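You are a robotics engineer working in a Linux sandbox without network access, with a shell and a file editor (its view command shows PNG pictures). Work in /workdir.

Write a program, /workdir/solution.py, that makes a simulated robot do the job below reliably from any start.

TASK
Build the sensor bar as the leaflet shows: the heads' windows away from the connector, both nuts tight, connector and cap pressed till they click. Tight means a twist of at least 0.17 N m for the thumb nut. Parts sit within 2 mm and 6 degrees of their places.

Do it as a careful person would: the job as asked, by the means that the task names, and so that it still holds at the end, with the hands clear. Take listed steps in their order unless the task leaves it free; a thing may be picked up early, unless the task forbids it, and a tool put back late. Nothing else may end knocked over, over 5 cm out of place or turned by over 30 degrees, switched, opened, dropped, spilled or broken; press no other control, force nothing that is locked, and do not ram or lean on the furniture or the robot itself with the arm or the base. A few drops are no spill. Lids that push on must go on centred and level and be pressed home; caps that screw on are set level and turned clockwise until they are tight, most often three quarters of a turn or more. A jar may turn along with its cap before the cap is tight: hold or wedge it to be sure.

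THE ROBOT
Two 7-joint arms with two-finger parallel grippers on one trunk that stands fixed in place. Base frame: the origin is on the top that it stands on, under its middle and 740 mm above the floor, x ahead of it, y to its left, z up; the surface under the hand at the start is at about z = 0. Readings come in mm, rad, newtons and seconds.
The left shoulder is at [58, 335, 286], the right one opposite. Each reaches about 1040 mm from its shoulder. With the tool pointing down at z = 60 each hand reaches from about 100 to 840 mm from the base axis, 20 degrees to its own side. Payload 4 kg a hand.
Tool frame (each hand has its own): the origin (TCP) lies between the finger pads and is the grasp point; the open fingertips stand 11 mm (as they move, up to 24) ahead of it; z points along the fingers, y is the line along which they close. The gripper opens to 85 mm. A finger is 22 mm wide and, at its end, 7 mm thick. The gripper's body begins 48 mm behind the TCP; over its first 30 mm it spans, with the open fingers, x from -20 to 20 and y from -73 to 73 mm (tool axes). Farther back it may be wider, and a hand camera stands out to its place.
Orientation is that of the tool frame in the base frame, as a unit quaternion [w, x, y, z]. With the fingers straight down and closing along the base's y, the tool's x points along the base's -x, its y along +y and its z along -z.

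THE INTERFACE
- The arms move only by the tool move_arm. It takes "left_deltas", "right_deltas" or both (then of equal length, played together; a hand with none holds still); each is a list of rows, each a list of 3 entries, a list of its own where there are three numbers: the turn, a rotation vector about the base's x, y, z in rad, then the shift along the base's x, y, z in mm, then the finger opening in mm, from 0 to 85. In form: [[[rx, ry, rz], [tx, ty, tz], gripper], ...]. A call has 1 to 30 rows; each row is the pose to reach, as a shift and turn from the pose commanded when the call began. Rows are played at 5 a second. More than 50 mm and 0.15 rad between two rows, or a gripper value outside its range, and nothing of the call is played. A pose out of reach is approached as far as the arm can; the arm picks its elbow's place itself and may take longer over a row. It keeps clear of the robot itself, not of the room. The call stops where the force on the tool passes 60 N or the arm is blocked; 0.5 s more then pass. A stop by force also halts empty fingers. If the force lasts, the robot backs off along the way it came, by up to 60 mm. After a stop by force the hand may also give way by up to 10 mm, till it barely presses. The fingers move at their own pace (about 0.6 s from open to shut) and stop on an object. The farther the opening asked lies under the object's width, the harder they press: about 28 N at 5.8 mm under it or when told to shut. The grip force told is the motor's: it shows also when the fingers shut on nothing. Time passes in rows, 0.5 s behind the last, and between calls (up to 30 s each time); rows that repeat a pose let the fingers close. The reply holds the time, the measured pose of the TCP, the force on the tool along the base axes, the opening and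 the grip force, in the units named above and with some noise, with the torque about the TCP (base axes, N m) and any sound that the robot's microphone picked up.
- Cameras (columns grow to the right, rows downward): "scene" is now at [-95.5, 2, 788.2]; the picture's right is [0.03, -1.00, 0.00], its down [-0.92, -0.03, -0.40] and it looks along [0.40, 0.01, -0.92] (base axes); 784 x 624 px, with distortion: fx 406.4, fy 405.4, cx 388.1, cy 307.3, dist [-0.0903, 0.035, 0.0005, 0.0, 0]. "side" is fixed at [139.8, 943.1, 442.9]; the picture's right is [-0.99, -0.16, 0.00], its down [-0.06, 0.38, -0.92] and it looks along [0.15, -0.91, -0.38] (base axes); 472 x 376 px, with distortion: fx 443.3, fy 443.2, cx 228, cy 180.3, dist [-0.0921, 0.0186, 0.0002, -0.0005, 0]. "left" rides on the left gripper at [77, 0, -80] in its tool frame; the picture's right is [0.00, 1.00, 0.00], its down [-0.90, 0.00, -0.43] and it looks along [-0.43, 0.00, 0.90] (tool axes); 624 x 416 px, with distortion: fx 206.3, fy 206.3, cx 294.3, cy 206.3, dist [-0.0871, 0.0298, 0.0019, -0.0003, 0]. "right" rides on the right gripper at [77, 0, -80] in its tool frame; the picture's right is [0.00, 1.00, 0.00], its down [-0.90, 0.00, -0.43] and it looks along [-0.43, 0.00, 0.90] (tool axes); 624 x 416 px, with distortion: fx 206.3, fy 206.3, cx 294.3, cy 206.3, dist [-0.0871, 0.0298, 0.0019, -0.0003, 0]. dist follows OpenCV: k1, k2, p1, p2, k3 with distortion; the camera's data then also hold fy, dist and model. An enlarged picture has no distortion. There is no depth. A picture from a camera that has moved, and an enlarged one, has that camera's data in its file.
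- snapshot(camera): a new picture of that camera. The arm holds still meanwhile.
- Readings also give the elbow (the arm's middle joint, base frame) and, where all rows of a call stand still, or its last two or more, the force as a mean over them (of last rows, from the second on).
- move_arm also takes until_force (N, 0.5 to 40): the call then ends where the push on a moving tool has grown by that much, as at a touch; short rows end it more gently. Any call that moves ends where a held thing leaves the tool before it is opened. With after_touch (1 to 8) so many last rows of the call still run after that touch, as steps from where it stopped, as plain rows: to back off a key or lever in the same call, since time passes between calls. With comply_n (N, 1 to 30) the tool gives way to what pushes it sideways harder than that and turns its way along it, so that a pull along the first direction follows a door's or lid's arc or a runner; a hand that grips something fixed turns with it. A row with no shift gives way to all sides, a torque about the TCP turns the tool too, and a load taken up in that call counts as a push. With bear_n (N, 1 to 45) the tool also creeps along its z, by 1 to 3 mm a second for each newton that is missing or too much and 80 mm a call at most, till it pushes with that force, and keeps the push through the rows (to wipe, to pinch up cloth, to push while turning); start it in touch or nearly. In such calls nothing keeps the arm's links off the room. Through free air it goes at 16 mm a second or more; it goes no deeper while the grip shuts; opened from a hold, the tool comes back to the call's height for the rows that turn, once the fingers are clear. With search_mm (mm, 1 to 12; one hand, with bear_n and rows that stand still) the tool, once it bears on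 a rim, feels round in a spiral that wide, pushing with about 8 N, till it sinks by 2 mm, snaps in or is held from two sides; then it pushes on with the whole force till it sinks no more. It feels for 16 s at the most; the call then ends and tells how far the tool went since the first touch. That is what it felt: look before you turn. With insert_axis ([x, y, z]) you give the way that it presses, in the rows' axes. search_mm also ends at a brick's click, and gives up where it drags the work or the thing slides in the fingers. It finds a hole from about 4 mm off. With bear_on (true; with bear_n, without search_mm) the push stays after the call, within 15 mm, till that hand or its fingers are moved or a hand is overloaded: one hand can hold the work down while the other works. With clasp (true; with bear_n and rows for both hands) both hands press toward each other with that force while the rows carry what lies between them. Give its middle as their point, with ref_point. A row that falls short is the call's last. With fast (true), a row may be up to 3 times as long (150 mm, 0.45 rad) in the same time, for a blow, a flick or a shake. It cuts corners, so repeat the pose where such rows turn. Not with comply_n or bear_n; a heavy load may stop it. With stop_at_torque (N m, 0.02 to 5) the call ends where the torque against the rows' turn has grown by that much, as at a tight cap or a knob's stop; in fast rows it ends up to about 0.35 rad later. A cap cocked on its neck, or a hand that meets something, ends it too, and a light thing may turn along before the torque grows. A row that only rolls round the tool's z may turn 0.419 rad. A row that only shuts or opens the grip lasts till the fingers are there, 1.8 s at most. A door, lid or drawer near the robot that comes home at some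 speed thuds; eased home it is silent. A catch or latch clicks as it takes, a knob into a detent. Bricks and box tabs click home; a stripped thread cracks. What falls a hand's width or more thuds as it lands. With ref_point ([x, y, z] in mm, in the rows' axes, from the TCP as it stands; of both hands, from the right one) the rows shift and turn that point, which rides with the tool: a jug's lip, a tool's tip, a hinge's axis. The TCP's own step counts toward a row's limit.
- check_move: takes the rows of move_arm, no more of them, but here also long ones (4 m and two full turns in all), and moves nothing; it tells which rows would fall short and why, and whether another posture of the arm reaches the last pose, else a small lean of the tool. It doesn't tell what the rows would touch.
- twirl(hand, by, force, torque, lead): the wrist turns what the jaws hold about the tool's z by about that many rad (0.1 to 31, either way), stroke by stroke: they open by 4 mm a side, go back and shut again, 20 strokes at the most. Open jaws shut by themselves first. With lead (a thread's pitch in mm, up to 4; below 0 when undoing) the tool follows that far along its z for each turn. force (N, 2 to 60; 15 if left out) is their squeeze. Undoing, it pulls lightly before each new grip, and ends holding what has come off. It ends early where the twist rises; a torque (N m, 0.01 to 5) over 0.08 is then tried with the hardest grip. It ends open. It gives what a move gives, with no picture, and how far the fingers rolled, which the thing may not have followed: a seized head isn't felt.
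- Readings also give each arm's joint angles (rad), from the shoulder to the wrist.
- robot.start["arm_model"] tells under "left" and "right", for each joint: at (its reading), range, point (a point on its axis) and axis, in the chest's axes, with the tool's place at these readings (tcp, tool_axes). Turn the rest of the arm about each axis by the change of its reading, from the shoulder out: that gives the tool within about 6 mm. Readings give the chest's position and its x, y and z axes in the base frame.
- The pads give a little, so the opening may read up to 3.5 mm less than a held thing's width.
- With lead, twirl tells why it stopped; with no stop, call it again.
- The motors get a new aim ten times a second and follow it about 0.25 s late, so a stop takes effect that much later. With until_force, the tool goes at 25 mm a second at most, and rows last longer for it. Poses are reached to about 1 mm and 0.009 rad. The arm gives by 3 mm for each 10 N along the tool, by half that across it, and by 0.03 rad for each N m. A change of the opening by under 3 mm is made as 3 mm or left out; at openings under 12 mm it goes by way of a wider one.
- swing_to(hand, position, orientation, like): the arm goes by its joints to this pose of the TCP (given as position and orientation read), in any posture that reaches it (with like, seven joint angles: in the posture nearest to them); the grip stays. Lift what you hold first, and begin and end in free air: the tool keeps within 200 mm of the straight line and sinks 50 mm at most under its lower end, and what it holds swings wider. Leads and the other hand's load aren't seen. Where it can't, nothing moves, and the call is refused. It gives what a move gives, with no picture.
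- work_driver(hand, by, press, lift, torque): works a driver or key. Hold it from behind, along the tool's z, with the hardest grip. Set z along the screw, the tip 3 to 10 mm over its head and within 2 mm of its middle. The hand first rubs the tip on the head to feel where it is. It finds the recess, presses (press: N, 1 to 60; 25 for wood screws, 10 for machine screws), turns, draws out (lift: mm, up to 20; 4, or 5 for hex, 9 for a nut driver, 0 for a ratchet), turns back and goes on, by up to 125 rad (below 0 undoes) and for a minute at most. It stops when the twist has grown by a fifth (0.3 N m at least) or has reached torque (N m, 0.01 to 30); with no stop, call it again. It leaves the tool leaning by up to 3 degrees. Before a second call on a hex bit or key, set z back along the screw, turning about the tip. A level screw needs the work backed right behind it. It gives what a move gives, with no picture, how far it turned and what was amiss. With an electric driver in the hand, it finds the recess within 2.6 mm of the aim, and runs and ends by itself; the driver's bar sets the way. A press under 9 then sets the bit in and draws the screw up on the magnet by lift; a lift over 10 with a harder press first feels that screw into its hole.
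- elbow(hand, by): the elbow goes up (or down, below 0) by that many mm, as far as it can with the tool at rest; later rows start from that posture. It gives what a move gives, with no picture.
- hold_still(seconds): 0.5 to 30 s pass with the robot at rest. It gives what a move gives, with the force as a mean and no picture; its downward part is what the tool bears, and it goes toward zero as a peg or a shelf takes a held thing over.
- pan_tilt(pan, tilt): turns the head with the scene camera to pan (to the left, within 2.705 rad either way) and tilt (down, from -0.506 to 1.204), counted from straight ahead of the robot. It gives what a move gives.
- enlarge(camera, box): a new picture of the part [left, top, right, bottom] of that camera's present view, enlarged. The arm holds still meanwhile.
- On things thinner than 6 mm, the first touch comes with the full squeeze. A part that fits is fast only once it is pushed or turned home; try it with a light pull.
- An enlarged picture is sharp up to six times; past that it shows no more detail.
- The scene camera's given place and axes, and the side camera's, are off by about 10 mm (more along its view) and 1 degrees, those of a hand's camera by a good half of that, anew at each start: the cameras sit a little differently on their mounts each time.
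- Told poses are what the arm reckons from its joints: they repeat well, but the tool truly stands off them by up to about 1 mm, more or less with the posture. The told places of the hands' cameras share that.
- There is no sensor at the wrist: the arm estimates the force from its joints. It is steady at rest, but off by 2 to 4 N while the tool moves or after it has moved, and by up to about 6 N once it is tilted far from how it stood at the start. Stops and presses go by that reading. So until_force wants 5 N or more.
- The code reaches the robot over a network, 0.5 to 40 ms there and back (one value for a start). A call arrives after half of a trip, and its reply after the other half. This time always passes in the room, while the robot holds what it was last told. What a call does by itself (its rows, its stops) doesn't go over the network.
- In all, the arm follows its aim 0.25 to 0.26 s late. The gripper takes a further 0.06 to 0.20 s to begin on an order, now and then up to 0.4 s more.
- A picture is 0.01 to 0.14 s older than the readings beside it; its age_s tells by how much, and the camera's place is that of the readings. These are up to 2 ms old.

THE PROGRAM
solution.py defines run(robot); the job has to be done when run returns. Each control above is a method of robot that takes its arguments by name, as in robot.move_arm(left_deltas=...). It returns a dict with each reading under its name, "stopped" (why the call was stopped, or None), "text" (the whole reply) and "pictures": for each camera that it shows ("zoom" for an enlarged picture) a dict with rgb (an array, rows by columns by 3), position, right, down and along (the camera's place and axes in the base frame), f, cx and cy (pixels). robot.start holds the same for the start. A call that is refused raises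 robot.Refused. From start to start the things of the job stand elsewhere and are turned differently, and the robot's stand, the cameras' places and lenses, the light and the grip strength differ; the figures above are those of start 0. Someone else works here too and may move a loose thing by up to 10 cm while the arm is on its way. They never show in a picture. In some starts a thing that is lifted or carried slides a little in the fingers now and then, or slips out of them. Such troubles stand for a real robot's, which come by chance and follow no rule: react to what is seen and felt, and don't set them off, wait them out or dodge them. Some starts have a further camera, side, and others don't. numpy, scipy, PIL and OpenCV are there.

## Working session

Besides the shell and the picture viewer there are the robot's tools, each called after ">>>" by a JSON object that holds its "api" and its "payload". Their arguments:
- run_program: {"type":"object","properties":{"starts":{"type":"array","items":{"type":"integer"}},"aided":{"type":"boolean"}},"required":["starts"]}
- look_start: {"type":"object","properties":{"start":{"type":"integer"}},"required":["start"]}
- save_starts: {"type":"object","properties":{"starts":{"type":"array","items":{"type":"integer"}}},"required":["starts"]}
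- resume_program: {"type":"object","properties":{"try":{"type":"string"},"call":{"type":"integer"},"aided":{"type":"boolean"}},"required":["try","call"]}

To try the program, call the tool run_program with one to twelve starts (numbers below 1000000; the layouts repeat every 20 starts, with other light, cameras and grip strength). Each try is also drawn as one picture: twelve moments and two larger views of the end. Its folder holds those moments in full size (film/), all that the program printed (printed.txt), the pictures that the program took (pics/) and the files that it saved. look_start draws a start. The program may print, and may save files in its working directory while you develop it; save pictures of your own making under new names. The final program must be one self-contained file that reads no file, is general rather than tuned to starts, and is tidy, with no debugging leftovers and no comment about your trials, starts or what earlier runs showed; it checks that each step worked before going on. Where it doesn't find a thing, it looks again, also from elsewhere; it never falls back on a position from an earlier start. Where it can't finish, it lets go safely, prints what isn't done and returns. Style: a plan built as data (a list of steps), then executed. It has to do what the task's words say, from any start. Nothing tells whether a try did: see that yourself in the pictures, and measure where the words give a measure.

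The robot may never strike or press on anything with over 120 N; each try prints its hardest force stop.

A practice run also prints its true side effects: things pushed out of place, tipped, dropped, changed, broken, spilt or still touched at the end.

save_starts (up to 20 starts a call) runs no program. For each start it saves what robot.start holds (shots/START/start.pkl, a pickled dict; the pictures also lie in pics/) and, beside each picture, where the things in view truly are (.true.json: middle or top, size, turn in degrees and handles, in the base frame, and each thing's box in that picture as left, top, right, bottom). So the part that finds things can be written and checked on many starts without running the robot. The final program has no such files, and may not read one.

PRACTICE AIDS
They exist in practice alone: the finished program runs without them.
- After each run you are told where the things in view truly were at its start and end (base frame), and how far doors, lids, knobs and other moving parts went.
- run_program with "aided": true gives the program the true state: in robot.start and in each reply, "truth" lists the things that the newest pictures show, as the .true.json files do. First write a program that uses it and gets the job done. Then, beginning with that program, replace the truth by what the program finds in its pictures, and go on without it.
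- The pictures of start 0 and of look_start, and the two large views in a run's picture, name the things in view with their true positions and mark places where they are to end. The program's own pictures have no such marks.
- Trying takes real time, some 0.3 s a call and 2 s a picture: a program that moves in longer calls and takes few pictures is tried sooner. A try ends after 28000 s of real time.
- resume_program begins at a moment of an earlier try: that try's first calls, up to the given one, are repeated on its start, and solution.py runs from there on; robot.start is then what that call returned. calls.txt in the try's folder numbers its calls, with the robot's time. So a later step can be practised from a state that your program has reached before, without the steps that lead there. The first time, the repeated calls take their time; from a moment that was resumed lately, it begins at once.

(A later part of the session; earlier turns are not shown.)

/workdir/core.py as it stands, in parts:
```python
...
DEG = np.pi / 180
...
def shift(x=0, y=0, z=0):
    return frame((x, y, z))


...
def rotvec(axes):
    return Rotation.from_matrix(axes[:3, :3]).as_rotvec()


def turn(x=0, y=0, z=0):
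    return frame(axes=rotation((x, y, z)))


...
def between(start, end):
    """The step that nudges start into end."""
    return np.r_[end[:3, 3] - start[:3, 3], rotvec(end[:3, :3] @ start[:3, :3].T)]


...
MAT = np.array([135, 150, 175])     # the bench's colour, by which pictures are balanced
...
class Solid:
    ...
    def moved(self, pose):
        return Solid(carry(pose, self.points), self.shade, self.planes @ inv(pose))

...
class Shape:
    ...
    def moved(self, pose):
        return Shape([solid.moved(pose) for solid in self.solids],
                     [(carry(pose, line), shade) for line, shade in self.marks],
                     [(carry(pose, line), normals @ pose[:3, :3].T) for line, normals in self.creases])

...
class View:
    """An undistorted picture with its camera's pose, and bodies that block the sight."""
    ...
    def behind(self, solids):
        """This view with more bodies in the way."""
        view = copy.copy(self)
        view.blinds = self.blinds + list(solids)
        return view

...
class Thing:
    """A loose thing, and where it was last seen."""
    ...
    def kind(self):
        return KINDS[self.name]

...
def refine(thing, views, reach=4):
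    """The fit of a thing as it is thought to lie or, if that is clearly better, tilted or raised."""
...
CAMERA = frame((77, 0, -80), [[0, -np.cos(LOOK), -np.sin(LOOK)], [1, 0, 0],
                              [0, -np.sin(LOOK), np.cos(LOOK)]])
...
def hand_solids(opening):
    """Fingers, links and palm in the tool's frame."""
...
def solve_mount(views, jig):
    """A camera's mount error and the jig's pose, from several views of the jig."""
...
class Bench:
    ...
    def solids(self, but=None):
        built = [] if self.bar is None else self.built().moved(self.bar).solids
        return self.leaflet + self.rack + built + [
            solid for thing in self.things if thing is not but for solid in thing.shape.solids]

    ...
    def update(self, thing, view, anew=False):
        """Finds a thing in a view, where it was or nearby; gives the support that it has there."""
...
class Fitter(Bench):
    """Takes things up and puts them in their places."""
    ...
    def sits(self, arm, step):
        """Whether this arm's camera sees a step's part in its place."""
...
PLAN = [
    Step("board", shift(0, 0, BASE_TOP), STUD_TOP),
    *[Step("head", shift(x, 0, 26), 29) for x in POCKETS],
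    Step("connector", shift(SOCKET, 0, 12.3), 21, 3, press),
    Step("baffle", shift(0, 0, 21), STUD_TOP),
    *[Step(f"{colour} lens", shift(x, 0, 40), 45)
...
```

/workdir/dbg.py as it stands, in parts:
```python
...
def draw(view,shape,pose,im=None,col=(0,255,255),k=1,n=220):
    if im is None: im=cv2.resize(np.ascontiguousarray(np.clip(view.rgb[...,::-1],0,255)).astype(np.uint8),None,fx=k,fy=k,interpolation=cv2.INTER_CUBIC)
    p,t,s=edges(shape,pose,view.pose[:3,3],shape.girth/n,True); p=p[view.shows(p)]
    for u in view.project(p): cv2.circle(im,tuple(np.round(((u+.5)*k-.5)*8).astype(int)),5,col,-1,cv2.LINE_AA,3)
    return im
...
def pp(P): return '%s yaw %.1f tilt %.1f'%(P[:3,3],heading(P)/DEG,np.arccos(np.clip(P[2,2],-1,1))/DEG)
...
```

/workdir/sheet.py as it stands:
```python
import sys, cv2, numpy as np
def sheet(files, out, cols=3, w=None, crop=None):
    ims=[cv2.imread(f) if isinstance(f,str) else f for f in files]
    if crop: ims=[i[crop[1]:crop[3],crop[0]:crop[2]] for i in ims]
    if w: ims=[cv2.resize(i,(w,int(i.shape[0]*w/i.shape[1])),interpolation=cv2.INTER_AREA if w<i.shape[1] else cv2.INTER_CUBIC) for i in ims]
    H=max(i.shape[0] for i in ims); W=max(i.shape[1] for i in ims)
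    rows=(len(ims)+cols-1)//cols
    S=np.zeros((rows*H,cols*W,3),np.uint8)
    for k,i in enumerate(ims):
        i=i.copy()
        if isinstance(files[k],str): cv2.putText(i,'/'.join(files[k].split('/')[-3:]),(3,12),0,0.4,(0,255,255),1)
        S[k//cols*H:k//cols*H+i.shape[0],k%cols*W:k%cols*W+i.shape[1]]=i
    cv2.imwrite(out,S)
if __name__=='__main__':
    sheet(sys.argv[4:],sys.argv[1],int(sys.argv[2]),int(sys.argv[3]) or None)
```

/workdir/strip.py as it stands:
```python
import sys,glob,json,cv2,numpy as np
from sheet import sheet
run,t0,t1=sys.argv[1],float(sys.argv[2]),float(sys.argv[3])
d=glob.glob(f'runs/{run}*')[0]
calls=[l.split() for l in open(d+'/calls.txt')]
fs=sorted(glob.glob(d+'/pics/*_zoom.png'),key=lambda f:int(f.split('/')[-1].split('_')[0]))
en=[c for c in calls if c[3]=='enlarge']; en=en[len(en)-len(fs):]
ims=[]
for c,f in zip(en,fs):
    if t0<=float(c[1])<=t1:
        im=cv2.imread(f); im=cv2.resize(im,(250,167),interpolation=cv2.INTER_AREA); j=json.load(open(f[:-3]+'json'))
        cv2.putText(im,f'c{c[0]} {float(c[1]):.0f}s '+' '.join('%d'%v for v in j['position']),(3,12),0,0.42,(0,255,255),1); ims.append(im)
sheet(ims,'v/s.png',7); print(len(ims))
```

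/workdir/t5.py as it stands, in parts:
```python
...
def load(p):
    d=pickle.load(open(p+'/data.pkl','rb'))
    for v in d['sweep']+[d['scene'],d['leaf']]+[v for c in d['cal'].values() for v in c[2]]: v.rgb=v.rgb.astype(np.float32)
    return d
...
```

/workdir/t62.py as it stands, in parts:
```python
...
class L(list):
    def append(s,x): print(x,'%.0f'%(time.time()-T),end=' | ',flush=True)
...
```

View /workdir/v/s.png

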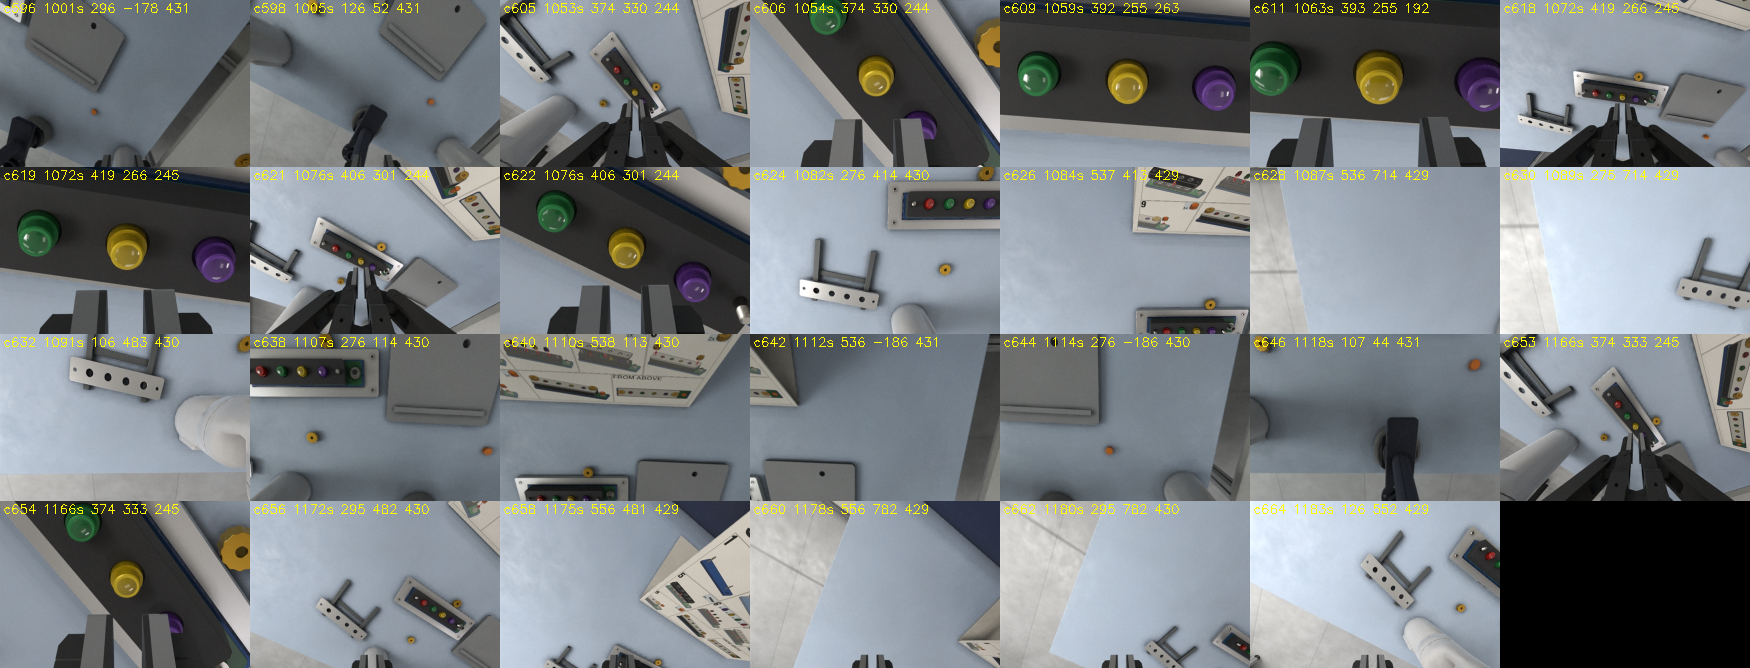

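```bash
cd /workdir; cat dbg.py | head -60; cat runs/049_start804/pics/$(ls runs/049_start804/pics | grep zoom.json | head -3 | tail -1); python3 strip.py 049_start804 690 800
```

```text
from core import *
import pickle,json,glob,time
from sheet import sheet
np.set_printoptions(precision=2,suppress=True,linewidth=170)
def draw(view,shape,pose,im=None,col=(0,255,255),k=1,n=220):
    if im is None: im=cv2.resize(np.ascontiguousarray(np.clip(view.rgb[...,::-1],0,255)).astype(np.uint8),None,fx=k,fy=k,interpolation=cv2.INTER_CUBIC)
    p,t,s=edges(shape,pose,view.pose[:3,3],shape.girth/n,True); p=p[view.shows(p)]
    for u in view.project(p): cv2.circle(im,tuple(np.round(((u+.5)*k-.5)*8).astype(int)),5,col,-1,cv2.LINE_AA,3)
    return im
def crop(view,pts,im,k=1,pad=15,size=None):
    u=view.project(pts)*k; lo=np.maximum(u.min(0)-pad,0).astype(int); hi=(u.max(0)+pad).astype(int)
    c=im[lo[1]:hi[1],lo[0]:hi[0]]
    if c.size==0: c=im
    if size: s=size/max(c.shape[:2]); c=cv2.resize(c,None,fx=s,fy=s,interpolation=cv2.INTER_CUBIC)
    return c
def pp(P): return '%s yaw %.1f tilt %.1f'%(P[:3,3],heading(P)/DEG,np.arccos(np.clip(P[2,2],-1,1))/DEG)
def oldrack(b):
    if 'racks' in b.__dict__:
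        p=b.racks[0].points; c=p.mean(0); d=[s.points.mean(0) for s in b.racks]; yaw=np.arctan2(*(p[1]-p[6])[1::-1]) 
        v=d[0]-d[1]; yaw=np.arctan2(v[1],v[0])-np.pi/2+np.arctan2(5,80)
        b.rack=RACK.moved(shift(*c[:2])@turn(z=yaw)@shift(-5,-40)).solids; del b.racks
    return b
def state(run,k): return oldrack(pickle.load(open(glob.glob(f'/workdir/runs/{run}*/state_{k}.pkl')[0],'rb'))[0])
def pv(run,n,arm):
    f=glob.glob(f'/workdir/runs/{run}*/pics/{n:03d}_zoom.json')[0]; p=json.load(open(f)); p['rgb']=cv2.imread(f[:-4]+'png')[...,::-1]
    v=View(p,arm.mount_error,arm.gains); v.tool=v.told@inv(CAMERA); return v
def flatim(v,plane,half,grain,tick=5,gain=1):
    im=np.ascontiguousarray(np.clip(v.flat(plane,half,grain)[0]*gain,0,255).astype(np.uint8)[::-1,:,::-1]); h,w=im.shape[:2]
    for x in np.arange(-int(half[0]/tick),int(half[0]/tick)+1)*tick:
        for y in np.arange(-int(half[1]/tick),int(half[1]/tick)+1)*tick:
            cv2.circle(im,(int(round(w//2+x/grain)),int(round(h//2-y/grain))),1 if x or y else 2,(0,255,255),-1)
    return im
Shape.creases=[]
{"position": [320.0, 221.4, 249.2], "right": [-1.0, -0.0062, 0.0018], "down": [-0.0048, 0.9038, 0.4279], "along": [-0.0043, 0.4279, -0.9038], "f": 299.8, "cx": 312.2, "cy": 322.2, "age_s": 0.036}25
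```

View /workdir/v/s.png

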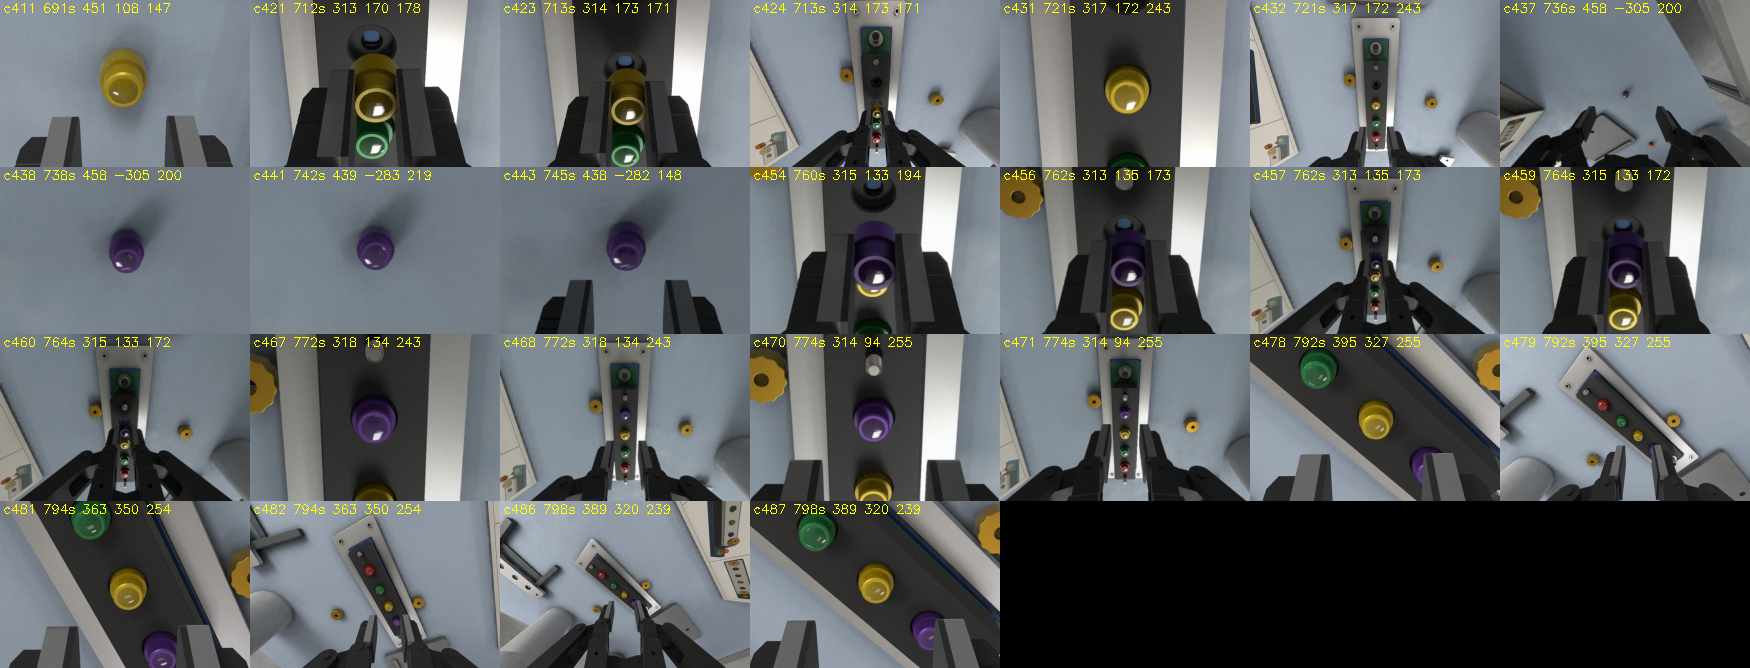

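```bash
cd /workdir; export OMP_NUM_THREADS=1 OPENBLAS_NUM_THREADS=1; cat > rs.py <<'E'
"""rebuilds a bench from the pictures of a real-file try"""
from dbg import *
import core,os
class Try:
    def __init__(s,run):
        s.d=d=glob.glob(f'/workdir/runs/{run}*')[0]; s.n=int(d.split('start')[-1])
        calls=[l.split() for l in open(d+'/calls.txt')]
        fs=sorted(glob.glob(d+'/pics/*_zoom.png'),key=lambda f:int(f.split('/')[-1].split('_')[0]))
        en=[int(c[0]) for c in calls if c[3]=='enlarge']; s.f=dict(zip(en[len(en)-len(fs):],fs))
        class R: start=pickle.load(open(f'/workdir/shots/{s.n%20}/start.pkl','rb'))
        s.b=b=Fitter(R)
        if os.path.exists(d+'/cal.pkl'): cal=pickle.load(open(d+'/cal.pkl','rb'))
        else:
            cal=[]; groups=[[]]
            for c in list(s.f)[1:30]:
                z=s.pic(c)['position'][2]
                if z<400: groups[-1].append(c)
                elif groups[-1]: groups.append([])
            for g in groups[:2]:
                vs=[View(s.pic(c),np.eye(4)) for c in g]
                y=np.median([v.told[1,3]+v.told[1,2]*(15-v.told[2,3])/v.told[2,2] for v in vs]); y0=round((y+0)/50)*50+15
                best=None
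                for yy in (y0,y0-50,y0+50):
                    try: m,j=solve_mount([View(s.pic(c),np.eye(4)) for c in g],shift(315,yy)@turn(z=-90*DEG)); break
                    except Trouble: pass
                cal.append((m,j,MAT/np.median([np.median(v.plain.reshape(-1,3),0) for v in vs],0)))
            pickle.dump(cal,open(d+'/cal.pkl','wb'))
        for a,c in zip(b.arms,cal): a.mount_error,a.bar,a.gains=c; b.bar=a.bar
        b.leaflet=[]
    def pic(s,c):
        f=s.f[c]; j=json.load(open(f[:-3]+'json')); j['rgb']=cv2.imread(f)[...,::-1].copy(); return j
    def view(s,c,arm,opening=None):
        a=s.b.arms[arm]; v=View(s.pic(c),a.mount_error,a.gains); v.tool=v.told@inv(CAMERA)
        if opening is not None: v.blinds=[x.moved(v.tool) for x in hand_solids(opening)]
        return v
def bgr(v): return np.ascontiguousarray(np.clip(v.plain[...,::-1],0,255)).astype(np.uint8)
E
cat > t64.py <<'E'
from rs import *
T=Try('049_start804'); b=T.b; b.done=PLAN[:11]; st=PLAN[9]; arm=b.arms[0]; ims=[]
for a in b.arms: print(a.mount_error[:3,3],rotvec(a.mount_error)/DEG,pp(a.bar))
_f=core.fit
def f2(sh,g,vs,*a,**k):
    r=_f(sh,g,vs,*a,**k); print('  fit %.2f %.2f'%(r.score,r.support),between(g,r.pose)[:3],between(g,r.pose)[3:]/DEG)
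    for v in vs[:2 if len(sh.solids)>3 else 1]: ims.append(draw(v,sh,r.pose,bgr(v),n=600 if len(sh.solids)>3 else 80))
    return r
core.fit=f2
for cs in((478,479),(481,482)):
    b.view_seat=lambda *a:[T.view(c,0,50) for c in cs]
    print(b.sits(arm,st),pp(arm.bar))
sheet(ims,'v/s.png',3)
E
python3 t64.py
```

```text
[-0.33  2.56 -1.8 ] [-0.38  0.11  0.55] [314.36 265.33   0.  ] yaw -90.0 tilt 0.0
[-0.88  0.2  -2.75] [-0.09  0.32  0.07] [314.75 264.07   0.  ] yaw -90.0 tilt 0.0
  fit 0.58 0.89 [-0.57  0.24 -1.01] [ 0.07  0.43 -0.03]
  fit 0.63 0.86 [ 0.52 -2.54  0.68] [-3.48 -1.26  2.53]
False [313.79 265.58  -1.01] yaw -90.0 tilt 0.4
  fit 0.54 0.84 [0.53 0.01 0.64] [-0.02  0.16 -0.01]
  fit 0.56 0.76 [ 0.41 -1.95  1.03] [-2.7  -0.82 -0.01]
False [314.32 265.59  -0.37] yaw -90.0 tilt 0.6
```

View /workdir/v/s.png

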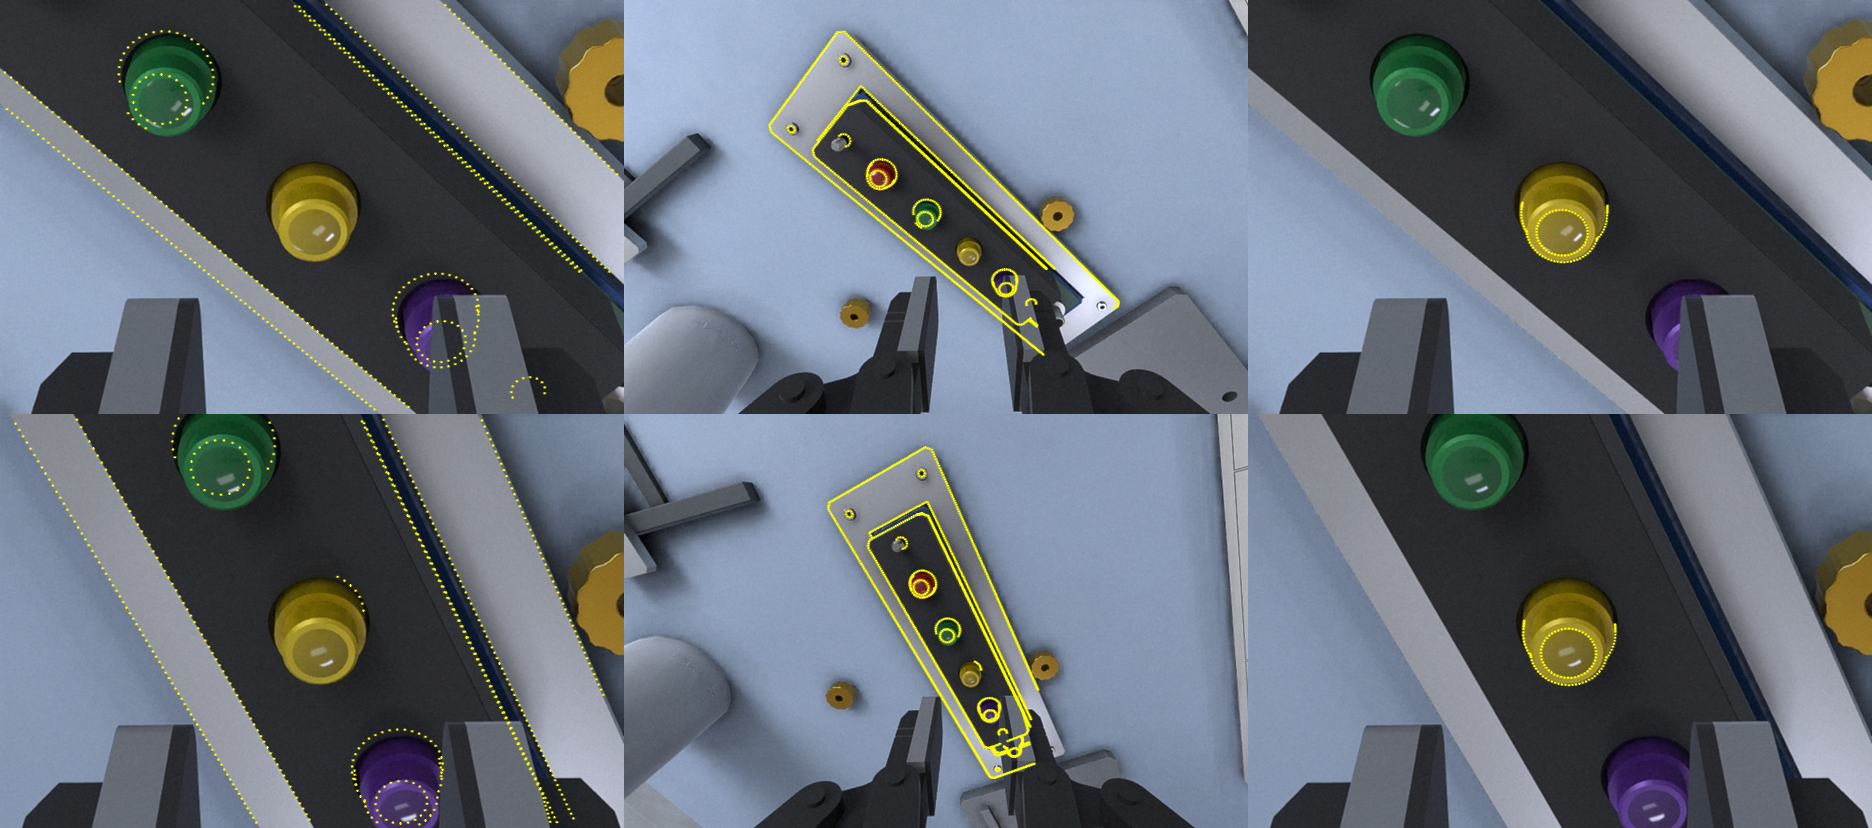

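```bash
cd /workdir; export OMP_NUM_THREADS=1 OPENBLAS_NUM_THREADS=1; awk '$1>483 && $1<500' runs/049_start804/calls.txt | awk '{printf "%s %s %s; ",$1,$2,substr($4,1,4)}'; cat > t65.py <<'E'
from rs import *
T=Try('049_start804'); b=T.b; st=PLAN[9]; b.done=[s for s in PLAN[:11] if s is not st]; arm=b.arms[0]; ims=[]
t=Thing(st.name,b.bar@st.seat); b.things=[t]; print(pp(t.pose))
print(b.update(t,T.view(486,0,50)),pp(t.pose)); v=T.view(487,0,50)
print(b.update(t,v,True),pp(t.pose)); r=refine(t,[v.behind(b.solids(t))]); print(r.score,pp(r.pose))
cs=[c for c in T.f if 487<c<500]; print(cs)
for c in cs[:2]:
    v=T.view(c,0,23); r=refine(t,[v.behind(b.solids(t))]); print(c,v.tool[:3,3],r.score,pp(r.pose)); ims.append(draw(v,t.kind.shape,r.pose,bgr(v),n=80))
sheet(ims,'v/s.png',3)
E
python3 t65.py
```

```text
484 796.5 move; 485 798.3 swin; 486 798.3 enla; 487 798.5 enla; 488 801.1 move; 489 802.1 swin; 490 802.1 enla; 491 805.6 move; 492 805.6 enla; 493 807.1 move; 494 809.0 move; 495 810.3 move; 496 811.2 move; 497 813.9 move; 498 815.2 swin; 499 815.2 enla; [314.74 246.07  40.  ] yaw -90.0 tilt 0.0
0.4956801592285037 [314.74 246.07  40.  ] yaw -90.0 tilt 0.0
1.0916482293183298 [316.69 248.44  45.  ] yaw -3.3 tilt 0.0
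0.9016667827521896 [316.49 248.29  45.18] yaw 2.3 tilt 0.2
[490, 492, 499]
490 [316.14 247.82 183.07] 0.9749246515475657 [315.95 247.61  45.07] yaw -3.2 tilt 0.2
492 [316.54 248.15 114.01] 0.9532350997594358 [316.64 248.26  45.07] yaw -2.9 tilt 0.1
```

```bash
cd /workdir; export OMP_NUM_THREADS=1 OPENBLAS_NUM_THREADS=1; cat > strip2.py <<'E'
import sys,glob,json,cv2,numpy as np
from sheet import sheet
# only pictures taken from low down (close looks), between two calls
run,c0,c1,zmax=sys.argv[1],int(sys.argv[2]),int(sys.argv[3]),float(sys.argv[4])
d=glob.glob(f'runs/{run}*')[0]
calls=[l.split() for l in open(d+'/calls.txt')]
fs=sorted(glob.glob(d+'/pics/*_zoom.png'),key=lambda f:int(f.split('/')[-1].split('_')[0]))
en=[c for c in calls if c[3]=='enlarge']; en=en[len(en)-len(fs):]
ims=[]
for c,f in zip(en,fs):
    j=json.load(open(f[:-3]+'json'))
    if c0<=int(c[0])<=c1 and j['position'][2]<zmax:
        im=cv2.imread(f); im=cv2.resize(im,(250,167),interpolation=cv2.INTER_AREA)
        cv2.putText(im,f'c{c[0]} {float(c[1]):.0f}s '+' '.join('%d'%v for v in j['position']),(3,12),0,0.42,(0,255,255),1); ims.append(im)
sheet(ims[:42],'v/s.png',7); print(len(ims))
E
python3 strip2.py 049_start808 90 700 185; cat /tmp/fa | grep -c OK; grep -v " OK " /tmp/fa | cut -c1-250
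```

```text
18
0
Traceback (most recent call last):
  File "/workdir/snap/f3/fake3.py", line 15, in <module>
    T=time.time(); b,step,u=dropped(n); info=f'{u.name} bar {carry(inv(b.bar),u.middle).round()} base {u.middle[:2].round()} level {u.level:.0f} axis {(inv(b.bar)@u.pose)[:3,2].round(1)}'; ok=False
                            ~~~~~~~^^^
  File "/workdir/snap/f3/fake3.py", line 3, in dropped
    R=np.random.default_rng(seed); b=make(seed%20); i=R.choice([k for k,s in enumerate(PLAN) if not KINDS[s.name].long]); step=PLAN[i]
                                     ~~~~^^^^^^^^^
  File "/workdir/snap/f3/fake.py", line 43, in make
    st=pickle.load(open(f'shots/{n}/start.pkl','rb')); b=Sim(Fake(st)); b.notes=[]
                   ~~~~^^^^^^^^^^^^^^^^^^^^^^^^^^^^^
FileNotFoundError: [Errno 2] No such file or directory: 'shots/0/start.pkl'
```

View /workdir/v/s.png

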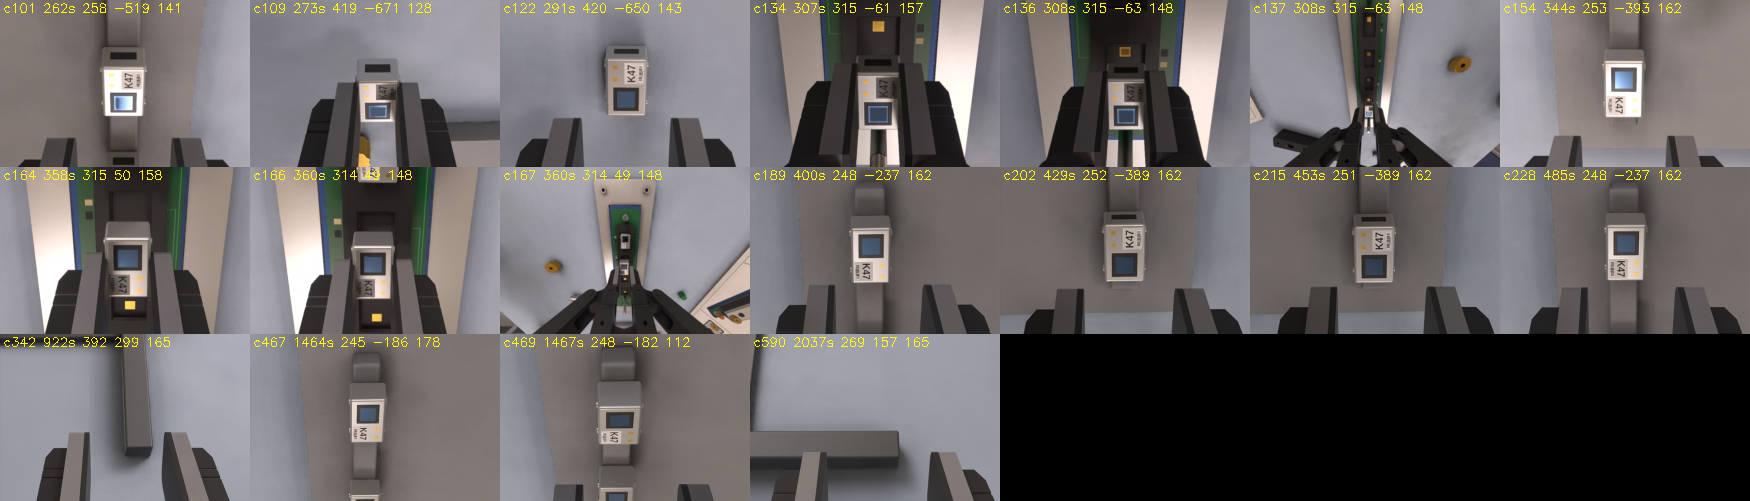

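```bash
cd /workdir; ls; wc -l src/*.py; cmp core.py solution.py && echo same
```

```text
E5.pkl
__pycache__
ba.py
ba2.py
build.sh
conn.pkl
core.py
cv.py
data.py
dbg.py
dev.py
drv.py
dump.py
e1.py
e2.py
e3.py
e4.py
e5.py
ed.py
fake.py
fake2.py
fake3.py
fakeall.sh
geo.py
harness.py
kin.py
lg.sh
m1.py
m2.py
pics
rs.py
runs
sheet.py
shots
snap
solution.py
src
src_old1
src_old2
src_old3
src_old4
src_old5
src_old6
src_old7
start0
stats.py
strip.py
strip2.py
t1.py
t10.py
t11.py
t12.py
t13.py
t14.py
t15.py
t16.py
t17.py
t18.py
t19.py
t2.py
t20.py
t21.py
t22.py
t23.py
t24.py
t25.py
t26.py
t27.py
t28.py
t29.py
t3.py
t30.py
t31.py
t32.py
t33.py
t34.py
t35.py
t36.py
t37.py
t38.py
t39.py
t4.py
t40.py
t41.py
t42.py
t43.py
t44.py
t45.py
t46.py
t47.py
t48.py
t49.py
t5.py
t50.py
t51.py
t52.py
t53.py
t54.py
t55.py
t56.py
t57.py
t58.py
t59.py
t6.py
t60.py
t61.py
t62.py
t63.py
t64.py
t65.py
t7.py
t8.py
t9.py
tsurvey.py
tune.py
v
  102 src/a_head.py
  165 src/b_shapes.py
  220 src/c_vision.py
  154 src/d_kinds.py
  269 src/e_arm.py
  106 src/f_room.py
  368 src/g_bench.py
  434 src/h_hands.py
   83 src/i_plan.py
 1901 total
same
```

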